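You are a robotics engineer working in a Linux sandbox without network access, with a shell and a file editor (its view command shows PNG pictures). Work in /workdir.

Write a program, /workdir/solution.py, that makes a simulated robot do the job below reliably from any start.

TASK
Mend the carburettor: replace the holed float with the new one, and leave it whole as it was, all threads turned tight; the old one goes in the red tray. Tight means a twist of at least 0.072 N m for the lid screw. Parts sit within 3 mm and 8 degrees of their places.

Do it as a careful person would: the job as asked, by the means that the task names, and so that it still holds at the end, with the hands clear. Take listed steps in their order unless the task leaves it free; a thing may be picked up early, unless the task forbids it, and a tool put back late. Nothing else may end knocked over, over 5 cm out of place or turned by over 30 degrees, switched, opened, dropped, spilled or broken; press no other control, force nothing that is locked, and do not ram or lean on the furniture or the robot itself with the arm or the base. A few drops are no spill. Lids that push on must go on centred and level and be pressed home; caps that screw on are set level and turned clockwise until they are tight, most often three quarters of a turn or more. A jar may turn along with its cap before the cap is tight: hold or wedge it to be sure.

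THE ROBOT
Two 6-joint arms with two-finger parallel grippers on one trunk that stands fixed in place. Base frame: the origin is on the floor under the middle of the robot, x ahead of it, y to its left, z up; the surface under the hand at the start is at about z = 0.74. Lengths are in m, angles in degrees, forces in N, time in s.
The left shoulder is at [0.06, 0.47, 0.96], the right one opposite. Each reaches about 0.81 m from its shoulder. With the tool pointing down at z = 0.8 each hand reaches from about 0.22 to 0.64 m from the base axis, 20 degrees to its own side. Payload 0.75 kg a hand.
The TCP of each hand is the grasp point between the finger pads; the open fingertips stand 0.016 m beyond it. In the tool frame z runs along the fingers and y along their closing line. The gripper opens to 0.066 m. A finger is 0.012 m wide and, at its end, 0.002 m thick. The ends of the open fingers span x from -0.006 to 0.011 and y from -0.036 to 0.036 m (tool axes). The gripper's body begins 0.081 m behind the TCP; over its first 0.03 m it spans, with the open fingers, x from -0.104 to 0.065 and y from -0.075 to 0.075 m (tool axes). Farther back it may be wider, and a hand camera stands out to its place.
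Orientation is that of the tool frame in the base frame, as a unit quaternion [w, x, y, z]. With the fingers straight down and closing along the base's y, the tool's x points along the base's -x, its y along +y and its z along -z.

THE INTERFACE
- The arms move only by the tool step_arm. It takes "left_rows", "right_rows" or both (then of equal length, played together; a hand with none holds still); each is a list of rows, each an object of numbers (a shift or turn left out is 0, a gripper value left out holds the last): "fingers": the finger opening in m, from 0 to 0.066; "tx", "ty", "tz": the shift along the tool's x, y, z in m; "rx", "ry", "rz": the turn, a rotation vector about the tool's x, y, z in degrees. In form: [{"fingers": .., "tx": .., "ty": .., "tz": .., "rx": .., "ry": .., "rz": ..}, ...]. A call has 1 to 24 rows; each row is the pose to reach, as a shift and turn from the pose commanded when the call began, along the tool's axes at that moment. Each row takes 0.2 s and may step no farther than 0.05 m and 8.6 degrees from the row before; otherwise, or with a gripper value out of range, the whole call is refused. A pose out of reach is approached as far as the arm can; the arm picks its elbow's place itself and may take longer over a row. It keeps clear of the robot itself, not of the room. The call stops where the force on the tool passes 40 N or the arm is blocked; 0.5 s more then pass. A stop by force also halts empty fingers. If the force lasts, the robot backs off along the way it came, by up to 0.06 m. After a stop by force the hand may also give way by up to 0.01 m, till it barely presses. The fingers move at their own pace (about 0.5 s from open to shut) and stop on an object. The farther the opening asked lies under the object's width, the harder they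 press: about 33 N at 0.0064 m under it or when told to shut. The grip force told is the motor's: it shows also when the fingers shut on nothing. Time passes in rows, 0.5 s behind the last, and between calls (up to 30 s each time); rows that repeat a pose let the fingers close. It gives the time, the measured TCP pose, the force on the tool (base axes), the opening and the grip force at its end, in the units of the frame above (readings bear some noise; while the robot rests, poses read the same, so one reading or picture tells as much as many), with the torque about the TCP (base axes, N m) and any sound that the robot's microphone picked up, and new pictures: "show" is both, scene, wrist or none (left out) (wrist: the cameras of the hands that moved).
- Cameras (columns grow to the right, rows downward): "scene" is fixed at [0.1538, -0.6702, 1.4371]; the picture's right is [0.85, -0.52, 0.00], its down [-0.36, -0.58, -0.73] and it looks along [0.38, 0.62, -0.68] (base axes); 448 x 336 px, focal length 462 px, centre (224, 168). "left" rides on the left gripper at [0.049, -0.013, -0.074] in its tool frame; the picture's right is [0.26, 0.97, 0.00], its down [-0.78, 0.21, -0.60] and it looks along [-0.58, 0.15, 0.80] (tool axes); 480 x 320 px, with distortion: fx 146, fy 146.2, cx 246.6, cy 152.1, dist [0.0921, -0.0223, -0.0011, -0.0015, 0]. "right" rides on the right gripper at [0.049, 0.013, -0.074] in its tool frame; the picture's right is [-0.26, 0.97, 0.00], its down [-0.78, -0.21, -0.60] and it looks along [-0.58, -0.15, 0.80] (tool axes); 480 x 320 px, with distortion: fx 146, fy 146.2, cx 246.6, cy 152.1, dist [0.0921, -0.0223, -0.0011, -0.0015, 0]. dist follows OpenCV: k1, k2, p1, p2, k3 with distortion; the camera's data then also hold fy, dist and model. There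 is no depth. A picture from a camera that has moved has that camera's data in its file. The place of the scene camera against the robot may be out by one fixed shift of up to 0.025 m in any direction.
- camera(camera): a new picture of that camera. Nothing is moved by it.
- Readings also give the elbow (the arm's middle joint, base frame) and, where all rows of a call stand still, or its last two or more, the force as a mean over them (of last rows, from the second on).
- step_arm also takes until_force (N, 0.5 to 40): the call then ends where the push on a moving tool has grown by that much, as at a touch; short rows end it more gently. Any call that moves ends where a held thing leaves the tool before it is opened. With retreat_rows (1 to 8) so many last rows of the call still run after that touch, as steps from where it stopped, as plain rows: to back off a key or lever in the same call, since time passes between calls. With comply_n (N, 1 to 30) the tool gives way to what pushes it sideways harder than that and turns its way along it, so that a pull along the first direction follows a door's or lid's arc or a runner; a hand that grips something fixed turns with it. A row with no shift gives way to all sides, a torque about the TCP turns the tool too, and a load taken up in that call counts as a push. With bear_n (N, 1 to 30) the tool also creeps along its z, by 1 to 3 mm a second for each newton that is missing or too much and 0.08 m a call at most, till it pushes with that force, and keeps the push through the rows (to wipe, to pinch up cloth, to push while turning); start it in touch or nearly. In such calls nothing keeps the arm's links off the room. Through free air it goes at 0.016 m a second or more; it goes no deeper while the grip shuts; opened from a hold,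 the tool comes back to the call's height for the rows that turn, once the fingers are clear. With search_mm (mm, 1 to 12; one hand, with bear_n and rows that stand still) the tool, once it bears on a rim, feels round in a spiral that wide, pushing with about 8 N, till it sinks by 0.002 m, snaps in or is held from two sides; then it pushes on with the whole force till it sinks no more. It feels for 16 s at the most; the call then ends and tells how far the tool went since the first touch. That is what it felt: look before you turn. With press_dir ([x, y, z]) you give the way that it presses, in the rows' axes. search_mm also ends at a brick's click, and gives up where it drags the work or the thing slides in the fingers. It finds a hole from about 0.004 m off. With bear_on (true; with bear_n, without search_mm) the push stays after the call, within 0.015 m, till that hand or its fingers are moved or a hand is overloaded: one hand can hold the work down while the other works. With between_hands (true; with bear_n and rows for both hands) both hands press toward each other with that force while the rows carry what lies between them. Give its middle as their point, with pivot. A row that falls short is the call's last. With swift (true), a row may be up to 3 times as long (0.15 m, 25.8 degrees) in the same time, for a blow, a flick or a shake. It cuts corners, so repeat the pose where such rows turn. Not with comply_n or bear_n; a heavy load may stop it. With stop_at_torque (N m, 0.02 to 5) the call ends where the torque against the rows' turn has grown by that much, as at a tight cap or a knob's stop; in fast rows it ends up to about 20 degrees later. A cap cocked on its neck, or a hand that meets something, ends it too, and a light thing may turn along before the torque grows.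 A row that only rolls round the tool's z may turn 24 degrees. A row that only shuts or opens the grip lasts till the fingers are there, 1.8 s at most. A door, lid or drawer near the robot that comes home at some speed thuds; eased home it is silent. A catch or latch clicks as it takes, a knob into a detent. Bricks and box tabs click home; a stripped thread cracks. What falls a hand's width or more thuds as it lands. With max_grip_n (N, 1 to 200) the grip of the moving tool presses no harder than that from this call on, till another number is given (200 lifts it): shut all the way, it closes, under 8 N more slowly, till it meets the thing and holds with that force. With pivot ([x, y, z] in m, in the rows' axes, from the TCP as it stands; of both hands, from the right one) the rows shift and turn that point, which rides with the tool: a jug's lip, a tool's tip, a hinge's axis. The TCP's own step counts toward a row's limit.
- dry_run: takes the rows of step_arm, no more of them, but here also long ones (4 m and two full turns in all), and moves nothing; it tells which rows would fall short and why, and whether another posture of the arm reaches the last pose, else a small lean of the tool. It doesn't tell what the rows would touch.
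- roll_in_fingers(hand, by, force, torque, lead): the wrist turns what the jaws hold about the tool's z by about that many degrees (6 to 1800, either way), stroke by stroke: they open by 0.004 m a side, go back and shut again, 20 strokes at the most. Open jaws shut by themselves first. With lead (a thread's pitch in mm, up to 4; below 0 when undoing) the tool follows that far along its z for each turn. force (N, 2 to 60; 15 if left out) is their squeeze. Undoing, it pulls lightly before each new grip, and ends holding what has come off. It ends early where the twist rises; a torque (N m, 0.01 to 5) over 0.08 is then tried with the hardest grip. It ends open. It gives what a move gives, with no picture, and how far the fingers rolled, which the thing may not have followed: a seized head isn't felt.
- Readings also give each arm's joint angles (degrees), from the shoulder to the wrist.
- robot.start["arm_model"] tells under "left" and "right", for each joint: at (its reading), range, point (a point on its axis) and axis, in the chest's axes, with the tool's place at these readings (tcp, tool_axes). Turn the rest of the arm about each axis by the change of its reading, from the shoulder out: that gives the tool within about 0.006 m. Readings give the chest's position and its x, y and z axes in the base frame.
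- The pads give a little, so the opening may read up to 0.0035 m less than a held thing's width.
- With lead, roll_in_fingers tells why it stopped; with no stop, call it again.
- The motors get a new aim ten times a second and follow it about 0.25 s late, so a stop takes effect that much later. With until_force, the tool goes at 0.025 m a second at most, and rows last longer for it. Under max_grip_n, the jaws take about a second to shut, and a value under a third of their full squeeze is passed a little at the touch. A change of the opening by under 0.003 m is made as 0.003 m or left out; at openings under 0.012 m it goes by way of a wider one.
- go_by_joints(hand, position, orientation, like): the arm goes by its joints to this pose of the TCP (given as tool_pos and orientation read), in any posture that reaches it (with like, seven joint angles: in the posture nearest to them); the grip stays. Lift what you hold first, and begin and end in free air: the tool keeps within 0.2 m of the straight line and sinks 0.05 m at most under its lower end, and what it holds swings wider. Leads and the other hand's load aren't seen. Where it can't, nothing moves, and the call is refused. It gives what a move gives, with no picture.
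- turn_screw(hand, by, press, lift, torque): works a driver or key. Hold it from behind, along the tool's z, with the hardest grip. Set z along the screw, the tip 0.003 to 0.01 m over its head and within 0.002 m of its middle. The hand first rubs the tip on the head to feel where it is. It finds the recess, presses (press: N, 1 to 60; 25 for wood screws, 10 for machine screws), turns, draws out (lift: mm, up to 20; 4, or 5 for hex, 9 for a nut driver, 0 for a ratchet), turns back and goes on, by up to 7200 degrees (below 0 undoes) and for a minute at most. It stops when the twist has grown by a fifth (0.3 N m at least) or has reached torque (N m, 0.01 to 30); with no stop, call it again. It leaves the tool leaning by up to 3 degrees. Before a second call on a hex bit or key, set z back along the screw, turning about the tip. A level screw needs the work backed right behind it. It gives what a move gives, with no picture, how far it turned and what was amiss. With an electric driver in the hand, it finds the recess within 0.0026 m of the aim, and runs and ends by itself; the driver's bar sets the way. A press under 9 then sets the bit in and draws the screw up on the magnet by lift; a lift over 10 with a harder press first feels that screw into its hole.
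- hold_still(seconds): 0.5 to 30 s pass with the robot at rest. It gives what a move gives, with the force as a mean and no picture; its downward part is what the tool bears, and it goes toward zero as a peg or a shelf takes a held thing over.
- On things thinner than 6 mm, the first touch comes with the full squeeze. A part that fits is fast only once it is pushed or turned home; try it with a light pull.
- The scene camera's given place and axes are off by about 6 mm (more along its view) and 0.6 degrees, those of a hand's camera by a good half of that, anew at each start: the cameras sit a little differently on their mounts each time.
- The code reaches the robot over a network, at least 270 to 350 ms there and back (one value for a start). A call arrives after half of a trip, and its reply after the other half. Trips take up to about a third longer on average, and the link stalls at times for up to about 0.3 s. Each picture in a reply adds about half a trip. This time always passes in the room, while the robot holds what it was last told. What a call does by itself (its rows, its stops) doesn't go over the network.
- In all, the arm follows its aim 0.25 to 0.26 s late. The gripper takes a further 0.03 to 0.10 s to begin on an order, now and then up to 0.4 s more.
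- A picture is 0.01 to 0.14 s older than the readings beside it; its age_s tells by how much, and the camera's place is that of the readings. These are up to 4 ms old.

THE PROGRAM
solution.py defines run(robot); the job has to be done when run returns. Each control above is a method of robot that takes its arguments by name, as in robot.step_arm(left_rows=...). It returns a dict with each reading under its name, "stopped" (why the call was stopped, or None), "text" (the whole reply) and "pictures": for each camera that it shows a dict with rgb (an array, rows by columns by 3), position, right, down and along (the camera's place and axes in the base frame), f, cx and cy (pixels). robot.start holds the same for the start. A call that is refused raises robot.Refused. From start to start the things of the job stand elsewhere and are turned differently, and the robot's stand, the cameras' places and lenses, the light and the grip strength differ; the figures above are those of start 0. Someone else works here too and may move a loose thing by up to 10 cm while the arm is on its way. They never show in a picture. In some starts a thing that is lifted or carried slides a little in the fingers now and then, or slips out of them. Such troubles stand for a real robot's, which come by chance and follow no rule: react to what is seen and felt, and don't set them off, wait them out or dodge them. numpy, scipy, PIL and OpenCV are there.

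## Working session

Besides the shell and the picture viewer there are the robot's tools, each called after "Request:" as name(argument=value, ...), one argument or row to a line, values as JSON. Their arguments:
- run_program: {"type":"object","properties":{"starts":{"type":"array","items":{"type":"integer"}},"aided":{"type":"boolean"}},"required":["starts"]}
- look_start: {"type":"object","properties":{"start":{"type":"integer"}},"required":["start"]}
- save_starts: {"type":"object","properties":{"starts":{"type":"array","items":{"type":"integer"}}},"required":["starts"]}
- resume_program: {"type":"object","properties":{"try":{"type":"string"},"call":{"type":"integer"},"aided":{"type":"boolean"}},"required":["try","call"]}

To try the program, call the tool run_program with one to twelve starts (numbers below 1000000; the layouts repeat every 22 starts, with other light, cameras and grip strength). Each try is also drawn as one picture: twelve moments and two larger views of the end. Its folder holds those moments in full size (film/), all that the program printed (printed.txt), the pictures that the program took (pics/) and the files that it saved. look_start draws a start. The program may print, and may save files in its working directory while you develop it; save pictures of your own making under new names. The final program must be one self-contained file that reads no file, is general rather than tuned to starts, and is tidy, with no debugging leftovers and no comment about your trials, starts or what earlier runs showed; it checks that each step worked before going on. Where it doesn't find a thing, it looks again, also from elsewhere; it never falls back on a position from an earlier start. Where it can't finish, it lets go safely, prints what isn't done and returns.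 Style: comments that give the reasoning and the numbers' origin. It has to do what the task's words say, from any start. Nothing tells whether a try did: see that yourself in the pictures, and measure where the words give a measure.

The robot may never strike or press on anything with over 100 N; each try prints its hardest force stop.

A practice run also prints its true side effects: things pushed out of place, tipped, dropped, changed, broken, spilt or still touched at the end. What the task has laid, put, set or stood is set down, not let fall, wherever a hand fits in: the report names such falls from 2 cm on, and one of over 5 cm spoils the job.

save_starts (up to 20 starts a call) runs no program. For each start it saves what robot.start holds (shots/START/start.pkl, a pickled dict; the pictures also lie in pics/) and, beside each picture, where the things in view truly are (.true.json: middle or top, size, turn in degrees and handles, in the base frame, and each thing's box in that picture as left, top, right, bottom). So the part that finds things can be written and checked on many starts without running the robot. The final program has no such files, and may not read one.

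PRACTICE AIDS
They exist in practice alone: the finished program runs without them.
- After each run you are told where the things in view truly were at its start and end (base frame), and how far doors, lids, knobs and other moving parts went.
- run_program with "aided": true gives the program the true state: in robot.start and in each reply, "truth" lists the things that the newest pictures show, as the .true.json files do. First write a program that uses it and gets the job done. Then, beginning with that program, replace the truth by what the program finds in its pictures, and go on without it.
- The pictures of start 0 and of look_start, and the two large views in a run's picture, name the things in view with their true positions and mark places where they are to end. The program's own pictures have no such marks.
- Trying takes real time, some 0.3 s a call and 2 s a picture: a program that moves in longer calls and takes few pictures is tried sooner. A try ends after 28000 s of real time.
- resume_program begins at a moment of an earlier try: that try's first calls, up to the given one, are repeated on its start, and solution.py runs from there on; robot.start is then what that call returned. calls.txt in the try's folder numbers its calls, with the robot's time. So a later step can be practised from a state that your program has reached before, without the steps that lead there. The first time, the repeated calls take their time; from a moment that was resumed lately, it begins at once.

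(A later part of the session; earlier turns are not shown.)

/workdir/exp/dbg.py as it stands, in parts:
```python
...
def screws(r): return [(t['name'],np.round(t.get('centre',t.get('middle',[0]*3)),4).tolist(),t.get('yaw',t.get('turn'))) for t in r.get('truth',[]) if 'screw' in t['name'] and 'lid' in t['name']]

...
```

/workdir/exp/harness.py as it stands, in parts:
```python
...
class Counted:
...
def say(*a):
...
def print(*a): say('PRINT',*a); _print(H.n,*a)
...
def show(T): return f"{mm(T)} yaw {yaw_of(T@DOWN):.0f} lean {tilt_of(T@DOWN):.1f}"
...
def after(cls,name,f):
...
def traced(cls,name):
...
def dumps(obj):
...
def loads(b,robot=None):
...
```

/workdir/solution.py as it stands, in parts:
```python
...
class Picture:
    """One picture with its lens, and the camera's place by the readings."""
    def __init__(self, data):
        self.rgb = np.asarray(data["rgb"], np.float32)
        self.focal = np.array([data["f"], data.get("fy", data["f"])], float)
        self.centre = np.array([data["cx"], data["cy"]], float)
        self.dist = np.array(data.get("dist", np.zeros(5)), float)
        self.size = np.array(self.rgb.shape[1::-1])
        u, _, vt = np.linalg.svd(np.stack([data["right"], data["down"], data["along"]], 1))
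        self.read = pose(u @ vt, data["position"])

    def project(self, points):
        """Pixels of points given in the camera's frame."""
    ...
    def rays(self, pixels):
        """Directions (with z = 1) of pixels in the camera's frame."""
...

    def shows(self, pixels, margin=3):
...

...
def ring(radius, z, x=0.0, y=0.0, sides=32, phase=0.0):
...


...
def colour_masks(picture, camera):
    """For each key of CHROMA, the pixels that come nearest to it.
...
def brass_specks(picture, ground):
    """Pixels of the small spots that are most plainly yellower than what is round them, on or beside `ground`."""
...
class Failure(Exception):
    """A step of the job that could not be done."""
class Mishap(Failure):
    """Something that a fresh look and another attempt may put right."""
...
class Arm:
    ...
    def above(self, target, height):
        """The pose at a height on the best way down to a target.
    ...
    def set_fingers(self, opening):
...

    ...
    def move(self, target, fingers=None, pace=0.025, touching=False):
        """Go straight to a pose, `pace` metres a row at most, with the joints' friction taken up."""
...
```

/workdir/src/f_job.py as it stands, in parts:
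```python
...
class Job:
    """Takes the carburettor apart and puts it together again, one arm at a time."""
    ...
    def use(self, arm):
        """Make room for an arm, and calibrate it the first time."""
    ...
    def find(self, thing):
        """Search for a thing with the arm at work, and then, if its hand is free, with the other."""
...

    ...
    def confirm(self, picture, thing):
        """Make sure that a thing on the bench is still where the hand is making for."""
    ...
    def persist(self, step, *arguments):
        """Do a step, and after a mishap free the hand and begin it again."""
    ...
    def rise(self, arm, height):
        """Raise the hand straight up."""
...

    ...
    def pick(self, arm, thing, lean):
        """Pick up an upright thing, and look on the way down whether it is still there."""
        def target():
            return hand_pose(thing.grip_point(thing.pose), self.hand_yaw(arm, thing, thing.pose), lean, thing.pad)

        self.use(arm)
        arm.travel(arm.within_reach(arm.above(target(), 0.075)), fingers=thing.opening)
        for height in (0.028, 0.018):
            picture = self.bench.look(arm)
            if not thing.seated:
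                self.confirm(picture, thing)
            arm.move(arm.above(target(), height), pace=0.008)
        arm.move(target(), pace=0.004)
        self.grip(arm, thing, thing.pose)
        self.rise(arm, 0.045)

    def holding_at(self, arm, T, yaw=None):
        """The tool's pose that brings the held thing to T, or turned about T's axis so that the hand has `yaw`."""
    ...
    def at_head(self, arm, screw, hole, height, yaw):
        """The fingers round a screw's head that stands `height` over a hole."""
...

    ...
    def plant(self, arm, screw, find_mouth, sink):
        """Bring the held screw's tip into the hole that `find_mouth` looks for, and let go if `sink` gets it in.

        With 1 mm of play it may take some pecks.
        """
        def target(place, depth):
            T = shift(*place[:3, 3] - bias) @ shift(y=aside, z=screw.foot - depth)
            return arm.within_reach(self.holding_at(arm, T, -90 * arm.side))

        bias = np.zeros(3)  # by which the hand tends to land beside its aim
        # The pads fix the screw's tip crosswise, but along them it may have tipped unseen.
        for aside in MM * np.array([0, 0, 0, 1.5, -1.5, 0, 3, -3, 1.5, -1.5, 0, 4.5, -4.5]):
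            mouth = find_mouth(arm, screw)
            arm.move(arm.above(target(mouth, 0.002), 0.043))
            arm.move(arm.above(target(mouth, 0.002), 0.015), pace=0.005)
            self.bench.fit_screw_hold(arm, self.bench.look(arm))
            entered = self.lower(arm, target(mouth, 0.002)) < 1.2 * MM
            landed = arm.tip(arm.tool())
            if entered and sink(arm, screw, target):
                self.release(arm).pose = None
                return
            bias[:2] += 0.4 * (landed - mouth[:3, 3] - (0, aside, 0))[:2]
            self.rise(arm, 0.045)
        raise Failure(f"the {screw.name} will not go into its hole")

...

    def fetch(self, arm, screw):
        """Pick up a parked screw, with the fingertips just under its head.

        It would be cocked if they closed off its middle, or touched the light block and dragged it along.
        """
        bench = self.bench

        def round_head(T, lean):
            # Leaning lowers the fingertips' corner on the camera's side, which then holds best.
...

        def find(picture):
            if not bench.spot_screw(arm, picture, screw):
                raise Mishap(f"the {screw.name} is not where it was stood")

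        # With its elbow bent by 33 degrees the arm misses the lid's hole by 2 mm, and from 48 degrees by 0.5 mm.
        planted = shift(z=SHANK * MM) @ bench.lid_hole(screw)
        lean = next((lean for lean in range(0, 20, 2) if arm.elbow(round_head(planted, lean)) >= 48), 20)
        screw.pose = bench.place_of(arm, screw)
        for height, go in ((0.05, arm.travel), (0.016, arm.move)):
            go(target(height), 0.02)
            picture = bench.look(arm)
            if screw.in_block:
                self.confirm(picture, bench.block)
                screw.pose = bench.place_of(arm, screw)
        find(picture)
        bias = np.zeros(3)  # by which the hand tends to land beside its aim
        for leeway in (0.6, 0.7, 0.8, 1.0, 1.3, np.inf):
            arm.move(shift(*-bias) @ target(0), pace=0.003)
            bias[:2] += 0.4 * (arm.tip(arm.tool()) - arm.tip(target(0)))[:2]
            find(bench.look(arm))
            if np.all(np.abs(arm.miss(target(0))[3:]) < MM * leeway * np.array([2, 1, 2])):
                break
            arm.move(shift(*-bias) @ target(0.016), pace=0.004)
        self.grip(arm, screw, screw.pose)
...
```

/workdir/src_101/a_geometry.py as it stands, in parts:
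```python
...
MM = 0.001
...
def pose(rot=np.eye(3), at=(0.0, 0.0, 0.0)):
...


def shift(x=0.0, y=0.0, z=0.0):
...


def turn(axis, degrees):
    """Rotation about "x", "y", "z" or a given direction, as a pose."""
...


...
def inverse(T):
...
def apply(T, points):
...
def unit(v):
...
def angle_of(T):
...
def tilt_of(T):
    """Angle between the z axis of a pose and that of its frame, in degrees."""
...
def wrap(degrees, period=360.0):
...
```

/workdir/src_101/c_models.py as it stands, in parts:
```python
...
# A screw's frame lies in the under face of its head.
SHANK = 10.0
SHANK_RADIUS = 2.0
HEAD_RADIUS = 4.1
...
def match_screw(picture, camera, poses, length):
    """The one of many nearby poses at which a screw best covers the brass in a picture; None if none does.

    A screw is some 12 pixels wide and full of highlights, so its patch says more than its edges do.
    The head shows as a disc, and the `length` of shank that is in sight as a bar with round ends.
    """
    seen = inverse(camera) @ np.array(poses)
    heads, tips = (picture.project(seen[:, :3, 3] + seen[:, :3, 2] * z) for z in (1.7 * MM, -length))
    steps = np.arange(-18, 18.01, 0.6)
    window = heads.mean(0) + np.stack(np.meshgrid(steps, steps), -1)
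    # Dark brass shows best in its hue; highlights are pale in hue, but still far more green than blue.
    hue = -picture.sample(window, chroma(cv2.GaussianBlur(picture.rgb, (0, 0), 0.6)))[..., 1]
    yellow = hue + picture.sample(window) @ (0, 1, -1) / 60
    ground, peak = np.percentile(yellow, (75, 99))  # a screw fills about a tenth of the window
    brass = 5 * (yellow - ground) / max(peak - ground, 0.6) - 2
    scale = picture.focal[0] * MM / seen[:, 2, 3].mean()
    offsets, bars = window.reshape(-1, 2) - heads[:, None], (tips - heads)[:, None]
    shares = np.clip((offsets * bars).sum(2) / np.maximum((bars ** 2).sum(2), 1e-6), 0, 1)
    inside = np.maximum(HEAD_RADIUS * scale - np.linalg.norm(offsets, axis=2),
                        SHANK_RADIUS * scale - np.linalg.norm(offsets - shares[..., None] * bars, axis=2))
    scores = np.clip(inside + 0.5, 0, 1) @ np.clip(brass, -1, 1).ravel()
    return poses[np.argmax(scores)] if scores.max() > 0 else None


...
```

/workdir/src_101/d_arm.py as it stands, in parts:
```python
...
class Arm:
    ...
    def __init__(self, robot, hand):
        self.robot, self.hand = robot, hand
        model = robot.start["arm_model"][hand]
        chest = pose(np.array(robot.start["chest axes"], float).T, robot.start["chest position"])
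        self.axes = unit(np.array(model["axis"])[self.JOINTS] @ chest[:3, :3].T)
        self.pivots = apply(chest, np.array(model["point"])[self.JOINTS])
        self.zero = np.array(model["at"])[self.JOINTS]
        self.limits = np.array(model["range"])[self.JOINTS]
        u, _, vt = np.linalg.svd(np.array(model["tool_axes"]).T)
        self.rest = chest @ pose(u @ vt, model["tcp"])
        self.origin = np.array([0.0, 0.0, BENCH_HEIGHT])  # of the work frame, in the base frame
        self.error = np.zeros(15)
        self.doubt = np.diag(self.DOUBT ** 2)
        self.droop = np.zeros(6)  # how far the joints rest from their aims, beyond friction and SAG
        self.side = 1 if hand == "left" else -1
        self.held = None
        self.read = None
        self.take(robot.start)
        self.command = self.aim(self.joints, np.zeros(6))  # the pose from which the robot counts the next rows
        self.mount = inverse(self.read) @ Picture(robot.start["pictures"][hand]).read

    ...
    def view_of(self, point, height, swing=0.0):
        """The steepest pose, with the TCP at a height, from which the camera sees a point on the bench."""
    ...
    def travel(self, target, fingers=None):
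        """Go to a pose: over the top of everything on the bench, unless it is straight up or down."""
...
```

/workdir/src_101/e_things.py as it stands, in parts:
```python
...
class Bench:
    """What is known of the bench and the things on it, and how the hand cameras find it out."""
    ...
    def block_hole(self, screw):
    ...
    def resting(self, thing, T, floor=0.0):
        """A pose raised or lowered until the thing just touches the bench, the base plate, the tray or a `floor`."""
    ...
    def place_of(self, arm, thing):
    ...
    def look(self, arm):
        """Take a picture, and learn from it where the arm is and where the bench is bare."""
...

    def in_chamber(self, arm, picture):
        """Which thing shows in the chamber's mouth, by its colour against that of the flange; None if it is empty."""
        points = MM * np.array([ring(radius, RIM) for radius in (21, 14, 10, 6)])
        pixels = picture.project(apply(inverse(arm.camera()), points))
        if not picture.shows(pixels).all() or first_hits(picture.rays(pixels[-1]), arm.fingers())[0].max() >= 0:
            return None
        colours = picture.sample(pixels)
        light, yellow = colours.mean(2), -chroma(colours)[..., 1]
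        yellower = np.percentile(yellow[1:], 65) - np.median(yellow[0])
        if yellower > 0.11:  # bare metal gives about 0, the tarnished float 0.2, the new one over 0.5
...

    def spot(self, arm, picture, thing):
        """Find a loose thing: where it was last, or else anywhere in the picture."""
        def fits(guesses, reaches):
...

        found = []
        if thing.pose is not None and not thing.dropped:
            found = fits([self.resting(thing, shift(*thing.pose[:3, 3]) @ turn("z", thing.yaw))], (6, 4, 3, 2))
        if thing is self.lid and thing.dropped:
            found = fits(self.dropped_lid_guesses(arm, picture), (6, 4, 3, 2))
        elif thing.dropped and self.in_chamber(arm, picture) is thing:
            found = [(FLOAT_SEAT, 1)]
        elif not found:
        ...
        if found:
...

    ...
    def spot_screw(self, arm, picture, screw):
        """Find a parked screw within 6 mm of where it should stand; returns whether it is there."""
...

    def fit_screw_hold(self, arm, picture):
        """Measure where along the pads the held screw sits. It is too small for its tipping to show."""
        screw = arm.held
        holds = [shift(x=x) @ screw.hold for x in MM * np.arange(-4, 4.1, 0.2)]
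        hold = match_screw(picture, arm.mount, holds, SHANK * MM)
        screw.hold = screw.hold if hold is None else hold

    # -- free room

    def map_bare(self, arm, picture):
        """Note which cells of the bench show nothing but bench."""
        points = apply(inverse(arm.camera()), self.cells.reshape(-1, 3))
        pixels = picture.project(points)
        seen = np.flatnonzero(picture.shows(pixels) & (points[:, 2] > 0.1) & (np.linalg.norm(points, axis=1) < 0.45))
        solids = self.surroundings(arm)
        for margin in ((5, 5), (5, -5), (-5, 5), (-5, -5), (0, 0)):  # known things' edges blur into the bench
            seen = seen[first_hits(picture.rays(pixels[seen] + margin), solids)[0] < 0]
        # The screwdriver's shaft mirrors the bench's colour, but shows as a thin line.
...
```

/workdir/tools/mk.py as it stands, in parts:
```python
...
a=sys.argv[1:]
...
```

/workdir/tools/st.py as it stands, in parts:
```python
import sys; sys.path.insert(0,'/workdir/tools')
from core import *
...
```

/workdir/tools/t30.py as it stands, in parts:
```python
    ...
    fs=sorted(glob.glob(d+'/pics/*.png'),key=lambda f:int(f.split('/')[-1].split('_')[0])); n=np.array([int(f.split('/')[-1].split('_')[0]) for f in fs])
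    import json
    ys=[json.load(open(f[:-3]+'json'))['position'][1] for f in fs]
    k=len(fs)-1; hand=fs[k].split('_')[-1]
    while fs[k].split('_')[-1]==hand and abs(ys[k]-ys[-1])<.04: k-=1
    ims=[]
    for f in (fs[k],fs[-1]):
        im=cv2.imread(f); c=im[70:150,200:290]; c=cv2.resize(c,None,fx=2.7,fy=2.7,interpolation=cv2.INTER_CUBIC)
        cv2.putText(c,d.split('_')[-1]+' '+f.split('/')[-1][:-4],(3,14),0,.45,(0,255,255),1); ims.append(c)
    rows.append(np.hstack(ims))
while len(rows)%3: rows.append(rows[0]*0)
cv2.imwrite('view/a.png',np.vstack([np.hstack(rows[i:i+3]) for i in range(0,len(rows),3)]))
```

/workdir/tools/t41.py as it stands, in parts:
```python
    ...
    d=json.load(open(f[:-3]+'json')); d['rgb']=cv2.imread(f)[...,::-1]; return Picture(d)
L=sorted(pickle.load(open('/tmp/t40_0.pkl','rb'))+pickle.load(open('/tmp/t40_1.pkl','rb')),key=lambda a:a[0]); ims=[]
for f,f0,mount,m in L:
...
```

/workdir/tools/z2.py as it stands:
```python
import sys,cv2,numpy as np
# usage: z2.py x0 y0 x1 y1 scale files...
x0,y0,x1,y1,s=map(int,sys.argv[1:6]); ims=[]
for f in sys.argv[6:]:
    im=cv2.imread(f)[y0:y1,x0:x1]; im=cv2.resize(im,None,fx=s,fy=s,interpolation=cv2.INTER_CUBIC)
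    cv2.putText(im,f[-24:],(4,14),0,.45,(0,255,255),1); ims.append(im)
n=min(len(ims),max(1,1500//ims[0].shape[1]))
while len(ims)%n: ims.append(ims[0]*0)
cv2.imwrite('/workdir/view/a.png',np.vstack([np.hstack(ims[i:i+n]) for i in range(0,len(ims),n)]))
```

View /workdir/view/a.png

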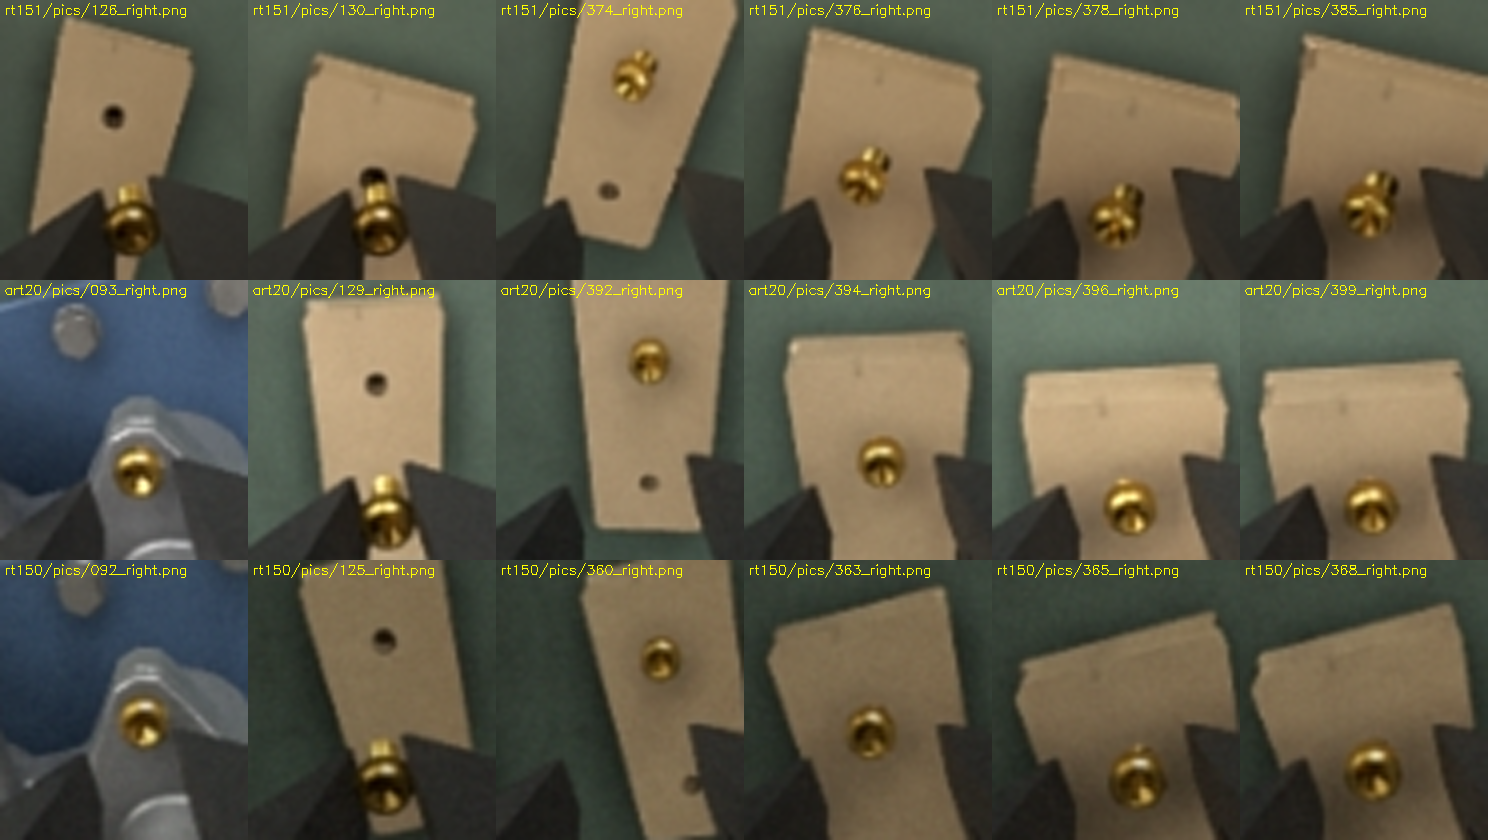

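```bash
cd /workdir; cp -r src src_103; cp solution.py solution_103.py; cat > /tmp/e.py <<'EOF'
import sys
sys.path.insert(0,'/workdir/tools'); from ed import *
E,F='src/e_things.py','src/f_job.py'
def rep(f,a,b):
    s=open(f).read(); assert s.count(a)==1,(f,a,s.count(a)); open(f,'w').write(s.replace(a,b))
rep(E,'''        screw.hold = screw.hold if hold is None else hold
''','''        screw.hold = screw.hold if hold is None else hold

    def fit_screw_tilt(self, arm, picture):
        """Note it if the held screw is cocked across the pads. A straight one may seem so by up to 7 degrees."""
        screw = arm.held
        head = shift(*apply(screw.hold, HEAD_MIDDLE))
        holds = [shift(y=y) @ head @ turn("x", tilt) @ inverse(head) @ screw.hold
                 for y in MM * np.arange(-0.9, 1, 0.3) for tilt in range(-22, 23, 2)]
        hold = match_screw(picture, arm.mount, holds, SHANK * MM)
        if hold is not None and angle_of(inverse(hold) @ screw.hold) > 9:
            screw.hold = hold
''')
rep(E,'''    def fit_screw_hold(self, arm, picture):
        """Measure where along the pads the held screw sits. It is too small for its tipping to show."""
''','''    def stuck_heading(self, arm, picture, screw):
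        """Which way a screw leans that has stuck in the mouth of the block's hole; None if it has sunk in.

        A stuck one shows some 5 mm of shank. A sunk one shows none, just as if it pointed at the camera.
        """
        head = apply(screw.pose, HEAD_MIDDLE)
        poses = [shift(*head) @ turn("z", heading) @ turn("y", lean) @ shift(*-HEAD_MIDDLE)
                 for heading in range(0, 360, 15) for lean in range(5, 36, 5)]
        T = match_screw(picture, arm.camera(), poses, 5 * MM)
        if T is None or T[:3, 2] @ unit(arm.camera()[:3, 3] - head) > np.cos(np.radians(32)):
            return None
        return np.degrees(np.arctan2(T[1, 2], T[0, 2]))

    def fit_screw_hold(self, arm, picture):
        """Measure where along the pads the held screw sits. Its tipping that way does not show."""
''')
rep(E,'''    def in_chamber(self, arm, picture):''','''    def lone_screws(self, arm, picture):
        """Upright poses at the specks of brass that have bare bench round them, each with how much of it."""
        camera, bare = arm.camera(), picture.masks["bench"]
        for ray in picture.rays(brass_specks(picture, bare)) @ camera[:3, :3].T:
            T = shift(*camera[:3, 3] + ray * (SHANK * MM - camera[2, 3]) / ray[2])
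            around = picture.project(apply(inverse(camera) @ T, MM * ring(14, -SHANK / 2)))
            if ray[2] < 0 and np.linalg.norm(T[:2, 3]) < self.EXTENT and picture.shows(around).all():
                share = bare[tuple(around.round().astype(int).T[::-1])].mean()
                if share > 0.8 and match_screw(picture, camera, [T], SHANK * MM) is not None:
                    yield T, share

    def in_chamber(self, arm, picture):''')
rep(E,'''        found = []
        if thing.pose is not None and not thing.dropped:
            found = fits([self.resting(thing, shift(*thing.pose[:3, 3]) @ turn("z", thing.yaw))], (6, 4, 3, 2))
        if thing is self.lid and thing.dropped:
''','''        found = []
        if thing.pose is not None and not thing.dropped and thing not in self.screws:
            found = fits([self.resting(thing, shift(*thing.pose[:3, 3]) @ turn("z", thing.yaw))], (6, 4, 3, 2))
        if thing in self.screws:
            found = list(self.lone_screws(arm, picture))
        elif thing is self.lid and thing.dropped:
''')
C='src/c_models.py'
rep(C,'SHANK = 10.0\n','HEAD_MIDDLE = MM * np.array([0, 0, 1.7])\nSHANK = 10.0\n')
rep(C,'for z in (1.7 * MM, -length))','for z in (HEAD_MIDDLE[2], -length))')
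rep(F,'''            self.rise(arm, 0.045)
        raise Failure(f"the {screw.name} will not go into its hole")''','''            self.rise(arm, 0.045)
            self.bench.fit_screw_tilt(arm, self.bench.look(arm))
        raise Failure(f"the {screw.name} will not go into its hole")''')
rep(F,"# The pads fix the screw's tip crosswise, but along them it may have tipped unseen.","# Across the pads the screw's tip is in plain sight, but along them it may have tipped unseen.")
rep(F,'''    def fetch(self, arm, screw):''','''    def right_in_block(self, arm, screw, heading):
        """Squeeze a screw that leans toward `heading` back over the middle of its hole, so that it slides in."""
        bench = self.bench
        bearing = arm.bearing(screw.pose[:3, 3])

        def target():
            yaw = bearing + wrap(heading - 90 - bearing, 180)
            return self.at_head(arm, screw, bench.block_hole(screw), 0.003, yaw)

        arm.move(arm.above(target(), 0.018), 0.026)
        self.confirm(bench.look(arm), bench.block)
        arm.move(target(), pace=0.003)
        for opening in (0, 0.02):
            arm.set_fingers(opening)
        self.rise(arm, 0.02)

    def fetch(self, arm, screw):''')
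rep(F,'''            if not bench.spot_screw(arm, picture, screw):
                raise Mishap(f"the {screw.name} is not where it was stood")
''','''            if not bench.spot_screw(arm, picture, screw):
                if not screw.in_block:
                    self.find(screw)
                raise Mishap(f"the {screw.name} is not where it was stood")

        def approach():
            """Come down to just over the screw; returns which way it leans if it has stuck in the block."""
            screw.pose = bench.place_of(arm, screw)
            for height, go in ((0.05, arm.travel), (0.016, arm.move)):
                go(target(height), 0.02)
                picture = bench.look(arm)
                if screw.in_block:
                    self.confirm(picture, bench.block)
                    screw.pose = bench.place_of(arm, screw)
            find(picture)
            return bench.stuck_heading(arm, picture, screw) if screw.in_block else None
''')
rep(F,'''        screw.pose = bench.place_of(arm, screw)
        for height, go in ((0.05, arm.travel), (0.016, arm.move)):
            go(target(height), 0.02)
            picture = bench.look(arm)
            if screw.in_block:
                self.confirm(picture, bench.block)
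                screw.pose = bench.place_of(arm, screw)
        find(picture)
        bias =''','''        heading = approach()
        for _ in range(3):
            if heading is not None:
                self.right_in_block(arm, screw, heading)
                heading = approach()
        bias =''')
EOF
python /tmp/e.py && python tools/mk.py final; cat tools/mk.py; ls exp* 2>/dev/null | head -40; grep -n "def wrap" -A4 src/a_geometry.py; grep -n "def ring" -A4 src/*.py; sed -n '96,104p' runs/103_start151/calls.txt
cat > tools/t42.py <<'EOF'
import sys,glob,json,cv2,numpy as np,pickle,time,types
sys.path.insert(0,'/workdir')
from solution import *
def load(f):
    d=json.load(open(f[:-3]+'json')); d['rgb']=cv2.imread(f)[...,::-1]; return Picture(d)
L=sorted(pickle.load(open('/tmp/t40_0.pkl','rb'))+pickle.load(open('/tmp/t40_1.pkl','rb')),key=lambda a:a[0]); ims=[]
B=Bench(); s=B.screws[0]; s.in_block=True
num=lambda f:int(f.split('/')[-1].split('_')[0])
for f,f0,mount,m in L:
    fs=sorted(glob.glob(f.rsplit('/',1)[0]+'/*'+f.split('_')[-1]),key=num); k=fs.index(f0)-1
    z=lambda k:json.load(open(fs[k][:-3]+'json'))['position'][2]
    if z(k)>.875: continue
    last=k
    while z(k-1)<z(last)+.03: k-=1
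    p=load(fs[k]); arm=types.SimpleNamespace(camera=lambda:p.read)
    s.pose=shift(*apply(load(fs[last]).read@inverse(mount),(.004,0,.0155)))
    if not B.spot_screw(arm,p,s): print('none',fs[k]); continue
    head=apply(s.pose,HEAD_MIDDLE)
    poses=[shift(*head)@turn("z",h)@turn("y",l)@shift(*-HEAD_MIDDLE) for h in range(0,360,15) for l in range(5,36,5)]
    T=match_screw(p,p.read,poses,.005); a=np.degrees(np.arccos(T[:3,2]@unit(p.read[:3,3]-head)))
    c=p.project(apply(inverse(p.read),head)).astype(int)
    im=cv2.resize(cv2.imread(fs[k])[c[1]-19:c[1]+19,c[0]-19:c[0]+19],None,fx=4,fy=4,interpolation=cv2.INTER_CUBIC)
    cv2.putText(im,fs[k].split('start')[1].replace('/pics/',' ')[:9],(2,11),0,.4,(0,255,255),1); cv2.putText(im,'%d  t%d h%d'%(a,tilt_of(T),np.degrees(np.arctan2(T[1,2],T[0,2]))),(2,147),0,.5,(255,255,255),1); ims.append(im)
while len(ims)%10: ims.append(ims[0]*0)
cv2.imwrite('view/a.png',np.vstack([np.hstack(ims[i:i+10]) for i in range(0,len(ims),10)]))
for n in ('270_left','344_right','354_right','360_left','385_left','160_left','163_left','168_left','029_right','033_right','329_right'):
    p=load(f'runs/103_start152/pics/{n}.png'); cam=shift(-.433,-.01,-.74)@p.read; p.masks=colour_masks(p,cam)
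    print(n,[(T[:2,3].round(3),round(sh,2)) for T,sh in B.lone_screws(types.SimpleNamespace(camera=lambda:cam),p)])
EOF
time ./py tools/t42.py
```

```text
import sys,glob,base64
s=''.join(open(f).read() for f in sorted(glob.glob('/workdir/src/*.py')))
a=sys.argv[1:]
if a!=['final']:
    s+=open('/workdir/exp/harness.py').read()
    for x in a:
        if x.endswith('.st'): s+=f"CP={base64.b64encode(open(x,'rb').read())!r}\n"
        elif '=' in x: s+=x+'\n'
        else: s+=open(f'/workdir/exp/{x}.py').read()
open('/workdir/solution.py','w').write(s); compile(s,'s','exec')
bear.py
cyc.py
dbg.py
drop.py
e1.py
e10.py
e11.py
e12.py
e13.py
e14.py
e15.py
e16.py
e17.py
e18.py
e19.py
e2.py
e20.py
e21.py
e22.py
e22base.py
e23.py
e24.py
e25.py
e26.py
e27.py
e28.py
e29.py
e3.py
e30.py
e31.py
e32.py
e33.py
e4.py
e5.py
e6.py
e7.py
e8.py
e9.py
harness.py
harness_052.py
75:def wrap(degrees, period=360.0):
76-    return (degrees + period / 2) % period - period / 2
src/b_vision.py:91:def ring(radius, z, x=0.0, y=0.0, sides=32, phase=0.0):
src/b_vision.py-92-    a = np.radians(phase) + np.arange(sides) * 2 * np.pi / sides
src/b_vision.py-93-    return np.c_[x + radius * np.cos(a), y + radius * np.sin(a), np.full(sides, float(z))]
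src/b_vision.py-94-
src/b_vision.py-95-
96 213.4 s step_arm
97 216.3 s step_arm
98 218.6 s step_arm
99 219.0 s camera
100 221.2 s step_arm
101 223.9 s step_arm
102 224.2 s camera
103 227.3 s step_arm
104 228.9 s step_arm
270_left [(array([-0.129,  0.066]), np.float64(1.0))]
344_right [(array([-0.147,  0.059]), np.float64(1.0))]
354_right [(array([-0.148,  0.056]), np.float64(1.0)), (array([-0.142,  0.055]), np.float64(0.94))]
360_left [(array([-0.2  ,  0.049]), np.float64(1.0)), (array([-0.199,  0.042]), np.float64(1.0))]
385_left [(array([-0.208,  0.035]), np.float64(0.91))]
160_left []
163_left []
168_left []
029_right []
033_right []
329_right []
real	0m10.699s
user	0m19.176s
sys	0m1.213s
```

View /workdir/view/a.png

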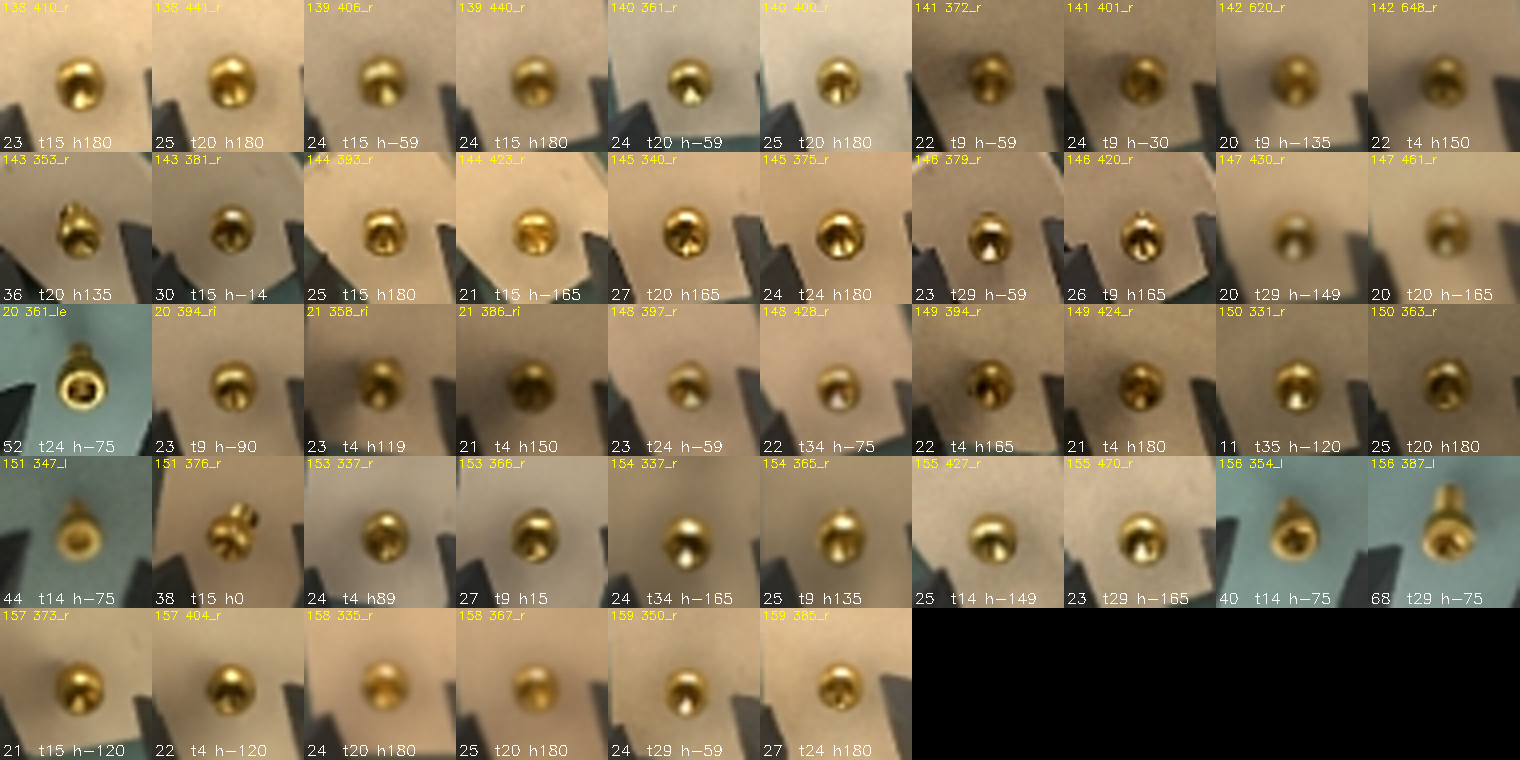

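```bash
cd /workdir; sed -i 's/np.cos(np.radians(32))/np.cos(np.radians(33))/; s/A stuck one shows some 5 mm of shank. A sunk one shows none, just as if it pointed at the camera./A stuck one shows some 5 mm of shank. A sunk one shows none, as if it were within 30 degrees of the view./' src/e_things.py; cat exp/harness.py; sed -n '103,109p' runs/103_start151/calls.txt; ls shots | tr '\n' ' '
```

```text
# ======================= development harness (not part of the final program)
import pickle, io, base64, zlib, functools, traceback
np.set_printoptions(precision=1, suppress=True, linewidth=220)
class H: truth=[]; n=0; time=0; origin=None; pics=0; job=None; depth=0
class Counted:
    def __init__(s,robot): s.__dict__['r']=robot
    def __getattr__(s,k):
        v=getattr(s.r,k)
        if k in('start','Refused'): return v
        def f(**a):
            H.n+=1; r=v(**a); H.time=r.get('time',H.time); H.reply=r
            if r.get('truth') and k=='camera': H.truth=r['truth']
            if k!='camera' and (r.get('sound') or (r.get('stopped') and 'until_force' not in a)): say('!!',r.get('sound'),r.get('stopped'))
            for line in str(r.get('text','')).split('\n'):
                if len(line)<300 and any(w in line.lower() for w in ('sound','crack','thud','click','heard','microphone')): say('!!',line)
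            return r
        return f
_print=print
def say(*a):
    with open('log.txt','a') as f: _print(f'{H.n:4d} {H.time:6.0f} '+' '*H.depth,*a,file=f)
    if a[0] in('DONE','FAILED','!!'): _print(H.n,*a)
def print(*a): say('PRINT',*a); _print(H.n,*a)
def mm(T): return (T[:3,3]*1000).round(1)
def show(T): return f"{mm(T)} yaw {yaw_of(T@DOWN):.0f} lean {tilt_of(T@DOWN):.1f}"
TN={'lid':'float chamber lid','holed float':'holed float','new float':'new float','screw block':'screw block','red tray':'red tray','left screw':'lid screw','right screw':'lid screw'}
MID={'lid':17,'holed float':26,'new float':26,'screw block':6,'red tray':11,'left screw':-2.7,'right screw':-2.7}
def vs(thing,T):
    if T is None: return 'None'
    c=apply(T,(0,0,MID[thing.name]*MM))*1000
    s=f'{thing.name} est {c} y{yaw_of(T):.0f} t{tilt_of(T):.0f}'
    ts=[t for t in H.truth if t['name']==TN[thing.name] and 'centre' in t]
    if ts and H.origin is not None:
        t=min(ts,key=lambda t:np.linalg.norm((np.array(t['centre'])-H.origin)*1000-c))
        s+=f" ERR {c-(np.array(t['centre'])-H.origin)*1000} true y{t['yaw']:.0f} t{t['tilt']}"
    return s
def after(cls,name,f):
    g=getattr(cls,name)
    @functools.wraps(g)
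    def w(*a,**k):
        r=g(*a,**k); f(r,*a,**k); return r
    setattr(cls,name,w)
def traced(cls,name):
    g=getattr(cls,name)
    @functools.wraps(g)
    def w(s,*a,**k):
        say('>',name,*[getattr(x,'name',getattr(x,'hand',x if isinstance(x,(int,float)) else '')) for x in a]); H.depth+=1
        try: return g(s,*a,**k)
        finally: H.depth-=1
    setattr(cls,name,w)
_look=Arm.look
def look(arm):
    p=_look(arm); p.before=arm.tool(); p.n=H.n
    cv2.imwrite(f'p{H.n:04d}.png',p.rgb[:,:,::-1].astype(np.uint8))
    if H.origin is None:
        for t in H.truth:
            if t['name']=='float chamber lid' and 'centre' in t: H.origin=np.r_[t['centre'][:2],.74]
    return p
Arm.look=look
def dumps(obj):
    class P(pickle.Pickler):
        def persistent_id(s,o):
            if isinstance(o,Counted): return 'robot'
            if isinstance(o,type) and globals().get(o.__name__) is o: return o.__name__
    b=io.BytesIO(); P(b).dump(obj); return zlib.compress(b.getvalue())
def loads(b,robot=None):
    class U(pickle.Unpickler):
        def persistent_load(s,i): return robot if i=='robot' else globals()[i]
    r=U(io.BytesIO(zlib.decompress(b))).load()
    if isinstance(r[0],Job):
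        for a,c in zip(r[0].bench.things,Bench().things):
            for k in ('solids','points','foot','size','radius'): setattr(a,k,getattr(c,k))
            a.__dict__.setdefault('dropped',False); a.__dict__.setdefault('zero',0.0)
        for a in r[0].arms:
            if 'lead' in a.__dict__: l=a.__dict__.pop('lead'); a.droop=np.zeros(6); a.command=a.aim(a.joints,l)
    return r
def on_locate(f,b,arm,p,reaches): p.fit=f
after(Bench,'locate',on_locate)
def on_look(p,b,arm):
    say('look',arm.hand[0],show(arm.tool()),f'{p.fit.matched}/{p.fit.seen}',p.located,'corr',(arm.tool()-p.before)[:3,3]*1000,round(angle_of(inverse(p.before)@arm.tool()),1))
    open(f'p{H.n:04d}.st','wb').write(dumps((b,arm,{k:v for k,v in p.__dict__.items() if k not in('rgb','masks','fit')},H.truth,H.origin)))
after(Bench,'look',on_look)
after(Bench,'find_carburettor',lambda r,b,arm:say('carb',r,arm.hand,(arm.origin-arm.error[6:9])*1000,arm.error[:6]))
after(Bench,'spot',lambda r,b,arm,p,t:say('spot',r,vs(t,t.pose) if r else t.name))
after(Bench,'fit_hold',lambda r,b,arm,p:say('hold',r,apply(arm.held.hold,(0,0,arm.held.grip_height))*1000,vs(arm.held,arm.tool()@arm.held.hold)))
after(Bench,'fit_screw_hold',lambda r,b,arm,p:say('hold',apply(arm.held.hold,(0,0,.0017))*1000,vs(arm.held,arm.tool()@arm.held.hold)))
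after(Bench,'spot_screw',lambda r,b,arm,p,s:say('screw',r,apply(inverse(arm.tool())@s.pose,(0,0,.0017))*1000,vs(s,s.pose)))
def on_lift(r,b,arm,p,h):
    s=b.screws[int(h[1,3]>0)]; say('lift',None if r is None else round(r*1000,1),'expected',round(s.lift*1000,1),vs(s,h@shift(z=r or 0)))
after(Bench,'head_lift',on_lift)
after(Bench,'spot_lid',lambda r,b,arm:say('lid check',r,round(yaw_of(b.lid.pose),1),vs(b.lid,b.lid.pose)[-14:],getattr(b,'fits','')))
def on_sw(r,j,arm,s,deg,f,pace=20.):
    off=(apply(arm.tool(),s.pad)-j.bench.lid_hole(s)[:3,3])*1000; t=tilt_of(arm.tool()@DOWN)
    H.sw.append(np.r_[f>0,np.linalg.norm(off[:2]),off[2],t,r])
    if VERB or not r and f: say('sw',r,round(deg),off,round(t,1),arm.opening)
H.sw=[]
after(Job,'swivel',on_sw)
def sw_stats():
    a=np.array(H.sw); H.sw=[]
    for o in (1,0):
        b=a[a[:,0]==o] if len(a) else []
        if len(b): say('   sw','open' if o else 'shut',len(b),'ok',int(b[:,4].sum()),'xy',np.percentile(b[:,1],[50,90]),'z',np.percentile(b[:,2],[0,50,90,100]),'tilt',np.percentile(b[:,3],[50,100]))
VERB=0
def on_wind(r,j,arm,s,sense,n,pace=20):
    if H.origin is not None and (pace<20 or n==12):
        arm.robot.camera(camera=arm.hand); say('  wound',round(arm.grip,1),vs(s,j.bench.lid_hole(s)))
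after(Job,'wind',on_wind)
after(Bench,'free_spot',lambda r,b,t,*a,**k:say('free',None if r is None else mm(r)))
after(Job,'lower',lambda r,j,arm,T:say('lowered',round(r*1000,1)))
after(Job,'grip',lambda r,j,arm,t,T:say('grip',arm.opening,arm.grip,show(arm.tool()),apply(t.hold,(0,0,t.grip_height))*1000))
after(Job,'draw_out',lambda r,j,arm,s:say('draw',r,arm.opening,show(arm.tool())))
_fm=fit_mount
def fit_mount(n,s):
    r=_fm(n,s); say('mount',(r[0]-n)[:3,3]*1000,round(r[1],2)); return r
for n in 'use park calibrate pick set_down set_aside put_in_tray fit_in move_aside plant fetch wind release free_hand stand_up'.split():
    if n!='use': traced(Job,n)
traced(Bench,'search')
_move=Arm.move
def move(arm,T,fingers=None,pace=.025,touching=False):
    r=_move(arm,T,fingers,pace,touching)
    if pace<=.003: say('down to z',round(arm.tip(T)[2]*1000,1),'off',(arm.tip(arm.tool())-arm.tip(T))*1000,'fz',arm.force[2],'elbow',round(arm.joints[2]))
    return r
Arm.move=move
CP=None; STOP=99
_run=run
def run(robot):
    robot=Counted(robot)
    if CP: job,k0,H.n,H.origin=loads(base64.b64decode(CP),robot)
    else: job,k0=Job(robot),0
    H.job=job
    try:
        for k,step in enumerate(job.steps()):
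            if k<k0: continue
            if k>=STOP: return
            open(f'cp{k:02d}_{H.n}.st','wb').write(dumps((job,k,H.n,H.origin)))
            say('=====',k,step[0]); job.persist(*step[1:]); sw_stats()
        say('DONE')
    except (Failure,robot.Refused) as e:
        say('FAILED',repr(e)); say(traceback.format_exc()[-1500:])
    job.free_hand(); job.park(job.arm)
_drive=Arm.drive
def drive(arm,path,leads,fingers=None,**k):
    touching=False
    j,l,b,T=arm.joints,arm.lead(),arm.read,arm.tool()
    r=_drive(arm,path,leads,fingers,**k)
    g=arm.joints
    with open('drives.pkl','ab') as f: pickle.dump(dict(n=H.n,hand=arm.hand,j=j,lead=l,path=np.array(path),leads=np.array([l if x is None else x for x in leads]),droop=arm.droop,cmd=arm.command,read=arm.read,gone=(arm.joints if g is None else g)-j,touch=touching,stop=r['stopped'],held=arm.held and arm.held.name,T0=T,T1=arm.tool(),f=r[arm.hand+'_ft_force'],k=k,tq=r[arm.hand+'_wrist_torque'],fingers=fingers,opening=arm.opening,grip=arm.grip),f)
    return r
Arm.drive=drive
_tug=Job.tug
def tug(j,arm,s,d):
    z=arm.tool(); r=_tug(j,arm,s,d); say('tug',d,r,(arm.tool()-z)[:3,3]*1000,arm.force); return r
Job.tug=tug
103 227.3 s step_arm
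104 228.9 s step_arm
105 230.4 s step_arm
106 232.8 s step_arm
107 235.2 s step_arm
108 239.5 s step_arm
109 244.3 s step_arm
0 1 10 11 12 13 14 15 16 17 18 19 2 3 4 5 6 7 8 9 
```

```bash
cd /workdir; ./py - <<'EOF'
import pickle,json,numpy as np
s=pickle.load(open('shots/19/start.pkl','rb'))
am=json.dumps(s['arm_model'],default=lambda a:np.asarray(a).tolist())
open('exp/e34.py','w').write('''
import json
AM=json.loads(%r)
traced(Job,'right_in_block')
after(Bench,'stuck_heading',lambda r,b,arm,p,s:say('stuck',r))
after(Bench,'fit_screw_tilt',lambda r,b,arm,p:say('tilt',arm.held.hold[:3,2]*57))
def run(robot):
    st=dict(robot.start); st.setdefault('arm_model',AM)
    st['pictures']={h:robot.camera(camera=h)['pictures'][h] for h in ('left','right')}
    robot=Counted(robot); robot.__dict__['start']=st
    job=Job(robot); arm=job.arm=job.arms[0]; b=job.bench
    s=b.screws[0]; s.seated=False; s.arm=arm
    job.use(arm)
    arm.travel(arm.view_of(b.VIEWS[2],.2))
    if not b.spot(arm,b.look(arm),b.block): job.find(b.block)
    s.in_block=True
    try: job.persist(job.put_back,s); say('DONE')
    except Failure as e: say('FAILED',e)
''' % am)
EOF
python tools/mk.py e34
```

```text
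(no output)
```

Request:
resume_program(
  try="103_start151",
  call=107,
  aided=true,
)

```text
start 151: the program ran to its end; ended at 365 s after 75 calls; force stops 0; side effects: none; picture: runs/104_start151/film.png
truly, at the start (base frame, m): new float middle [0.476, 0.184, 0.766], turned -13.0 degrees; float chamber lid middle [0.433, 0.01, 0.821], turned -90.0 degrees; red tray top [0.36, 0.15, 0.744], turned 68.0 degrees; cross screwdriver middle [0.343, -0.144, 0.755], turned 34.0 degrees; red tray middle [0.36, 0.15, 0.751], turned -112.0 degrees; screw block middle [0.492, -0.153, 0.746], turned -118.0 degrees; finned head middle [0.348, -0.35, 0.755], turned -90.0 degrees
truly, at the end (base frame, m): new float middle [0.476, 0.184, 0.766], turned -13.0 degrees; float chamber lid middle [0.433, 0.01, 0.821], turned -90.0 degrees; lid screw middle [0.433, 0.041, 0.806], turned -90.0 degrees; lid screw middle [0.433, -0.021, 0.81], turned 63.0 degrees; red tray top [0.36, 0.15, 0.744], turned 68.0 degrees; screw block middle [0.492, -0.153, 0.746], turned -119.0 degrees; cross screwdriver middle [0.343, -0.144, 0.755], turned 34.0 degrees; red tray middle [0.36, 0.15, 0.751], turned -112.0 degrees; carburettor leaflet middle [0.717, -0.07, 0.873], turned -78.0 degrees
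73 DONE
```

```bash
cd /workdir; cat runs/104_start151/log.txt | cut -c1-170; ./py tools/z2.py 215 75 277 145 4 $(ls runs/104_start151/p00*.png | tail -n +9)
```

```text
   0      0  > calibrate right
   7    244   mount [ 0.4 -1.  -1.4] 0.8
   8    244   carb True right [427.8   9.1 737.7] [ 0.2 -0.1 -0.   2.1  0.3 -3.4]
  10    249   look r [ 15.6 -17.5 177.4] yaw 101 lean 10.6 141/147 True corr [ 0.3 -4.9 -0.3] 1.4
  12    253   look r [ 22.6 -18.6 154.1] yaw 51 lean 9.3 163/167 True corr [-0.1 -0.7 -0.3] 0.3
  15    258   look r [  7. -34. 189.] yaw 12 lean 9.1 155/157 True corr [ 0.5 -0.1  0.5] 0.1
  17    262  look r [  33.  -160.5  199.1] yaw 40 lean 0.7 59/59 True corr [-1.9 -0.9 -0.3] 0.3
  17    262  spot True screw block est [  59.8 -164.     6. ] y62 t0 ERR [-0.2 -1.  -0. ] true y-118 t0
  17    262  > fetch right right screw
  20    268   look r [  48.6 -180.4   80.9] yaw 90 lean 11.7 30/31 True corr [-1.7 -1.2 -0.2] 0.3
  20    268   spot True screw block est [  58.3 -166.3    6.1] y61 t0 ERR [-1.7 -3.3  0.1] true y-118 t0
  22    270   look r [  47.1 -181.4   46.9] yaw 90 lean 8.8 36/41 True corr [-0.6 -0.8 -0.2] 0.2
  22    270   spot True screw block est [  57.9 -166.8    6.1] y62 t0 ERR [-2.1 -3.8  0.1] true y-118 t0
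  22    270   screw True [ 5.1 -2.8 30.6] right screw est [  51.5 -182.1   11.6] y62 t0 ERR [-1.5 -4.1 -0.4] true y73 t20
  22    270   stuck -14.999999999999998
  22    270   > right_in_block right right screw -14.999999999999998
  24    273    look r [  48.1 -181.    49.5] yaw 75 lean 3.1 14/14 False corr [0. 0. 0.] 0.0
  24    273    spot True screw block est [  57.1 -167.1    6.1] y62 t0 ERR [-2.9 -4.1  0.1] true y-118 t0
  25    277    down to z 18.8 off [-1.   0.5  0.7] fz 1.4 elbow 72
  30    284   look r [  45.6 -181.6   80.8] yaw 90 lean 11.5 27/31 True corr [-0.  -0.1 -0.4] 0.2
  30    284   spot True screw block est [  56.7 -166.5    6.1] y61 t0 ERR [-2.3 -4.5  0.1] true y-119 t0
  32    286   look r [  45.8 -181.3   46.7] yaw 90 lean 9.2 34/41 True corr [-0.3 -0.5 -0.2] 0.1
  32    286   spot True screw block est [  56.8 -166.9    6.1] y61 t0 ERR [-2.2 -4.9  0.1] true y-119 t0
  32    286   screw True [ 4.3 -1.9 30.5] right screw est [  49.3 -181.    11.6] y61 t0 ERR [-1.7 -4.  -0.4] true y72 t15
  32    286   stuck 89.99999999999999
  32    286   > right_in_block right right screw 89.99999999999999
  34    292    look r [  50.4 -183.9   50.9] yaw 0 lean 3.2 24/24 False corr [0. 0. 0.] 0.0
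  34    292    spot True screw block est [  56.6 -166.4    6.1] y61 t0 ERR [-2.4 -4.4  0.1] true y-119 t0
  35    296    down to z 18.8 off [-0.7 -1.6  0.6] fz 2.6 elbow 71
  40    305   look r [  46.  -179.2   80.8] yaw 91 lean 11.6 30/35 True corr [-0.1 -0.  -0.2] 0.1
  40    305   spot True screw block est [  56.8 -167.     6.2] y60 t0 ERR [-2.2 -4.   0.2] true y-119 t0
  42    308   look r [  46.9 -181.3   47.8] yaw 90 lean 8.9 39/41 True corr [-0.1 -0.2 -0.4] 0.2
  42    308   spot True screw block est [  57.1 -167.4    6.1] y61 t0 ERR [-1.9 -4.4  0.1] true y-119 t0
  42    308   screw True [ 5.3  1.3 31.3] right screw est [  47.1 -182.    11.6] y61 t0 ERR [-2.9 -4.  -0.4] true y70 t13
  42    308   stuck 165.0
  42    308   > right_in_block right right screw 165.0
  44    311    look r [  48.3 -180.8   50.6] yaw 75 lean 3.3 13/14 False corr [0. 0. 0.] 0.0
  44    311    spot True screw block est [  56.9 -167.     6.2] y61 t0 ERR [-2.1 -4.   0.2] true y-119 t0
  45    314    down to z 18.9 off [-0.3  0.4 -0.3] fz 2.3 elbow 71
  50    322   look r [  47.  -181.1   81.6] yaw 90 lean 11.9 26/29 True corr [0.  0.1 0.1] 0.1
  50    322   spot True screw block est [  56.8 -167.4    6.2] y60 t0 ERR [-2.2 -4.4  0.2] true y-119 t0
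  52    324   look r [  46.1 -182.3   46.6] yaw 90 lean 8.8 39/42 True corr [-0.  -0.2 -0.2] 0.1
  52    324   spot True screw block est [  57.1 -167.7    6.1] y61 t0 ERR [-1.9 -4.7  0.1] true y-119 t0
  52    324   screw True [ 5.6 -0.9 30.1] right screw est [  48.4 -183.4   11.6] y61 t0 ERR [-2.6 -4.4 -0.4] true y71 t0
  52    324   stuck None
  53    327   down to z 16.3 off [0.2 0.2 0.8] fz 1.9 elbow 78
  54    327   look r [  48.2 -181.6   31.1] yaw 90 lean 8.1 45/46 True corr [-0.3 -0.3 -0.3] 0.2
  54    327   screw True [ 3.7 -0.1 14.7] right screw est [  48.4 -183.1   11.6] y61 t0 ERR [-2.6 -4.1 -0.4] true y71 t0
  55    330   grip 0.0078 33.1 [  48.4 -181.6   31.1] yaw 90 lean 8.1 [ 3.4  0.  12.7]
  56    332  > plant right right screw  
  60    340   lid check True -0.2 ] true y-90 t0 
  63    345   look r [ -1.4 -26.9 110.3] yaw 90 lean 10.1 114/117 True corr [0.6 2.2 0.7] 0.5
  63    345   hold [ 3.7  0.  14.7] right screw est [ -0.5 -27.9  90.8] y61 t3 ERR [-0.5  0.1 -2.2] true y72 t2
  64    349   down to z 65.0 off [-0.6 -0.7  0.9] fz 0.5 elbow 50
  64    349   lowered -1.1
  65    350   down to z 61.0 off [ 0.  -0.3  1.5] fz 0.2 elbow 49
  65    350   lowered -0.5
  67    355   down to z 71.5 off [-0.3 -1.  -9.6] fz -16.7 elbow 51
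  67    355   tug -10 True [-0.2 -0.9 -0.6] [ -0.6  -1.3 -16.7]
  67    355   > release right
  73    364  look r [ -1.3 -26.6 102.7] yaw 90 lean 2.9 102/104 True corr [-0.3  1.2  0.4] 0.3
  73    364  lift 3.0 expected 0.0 right screw est [  0.  -31.   69.3] y0 t0 ERR [ 0.   0.  -0.7] true y63 t0
  73    364  DONE
```

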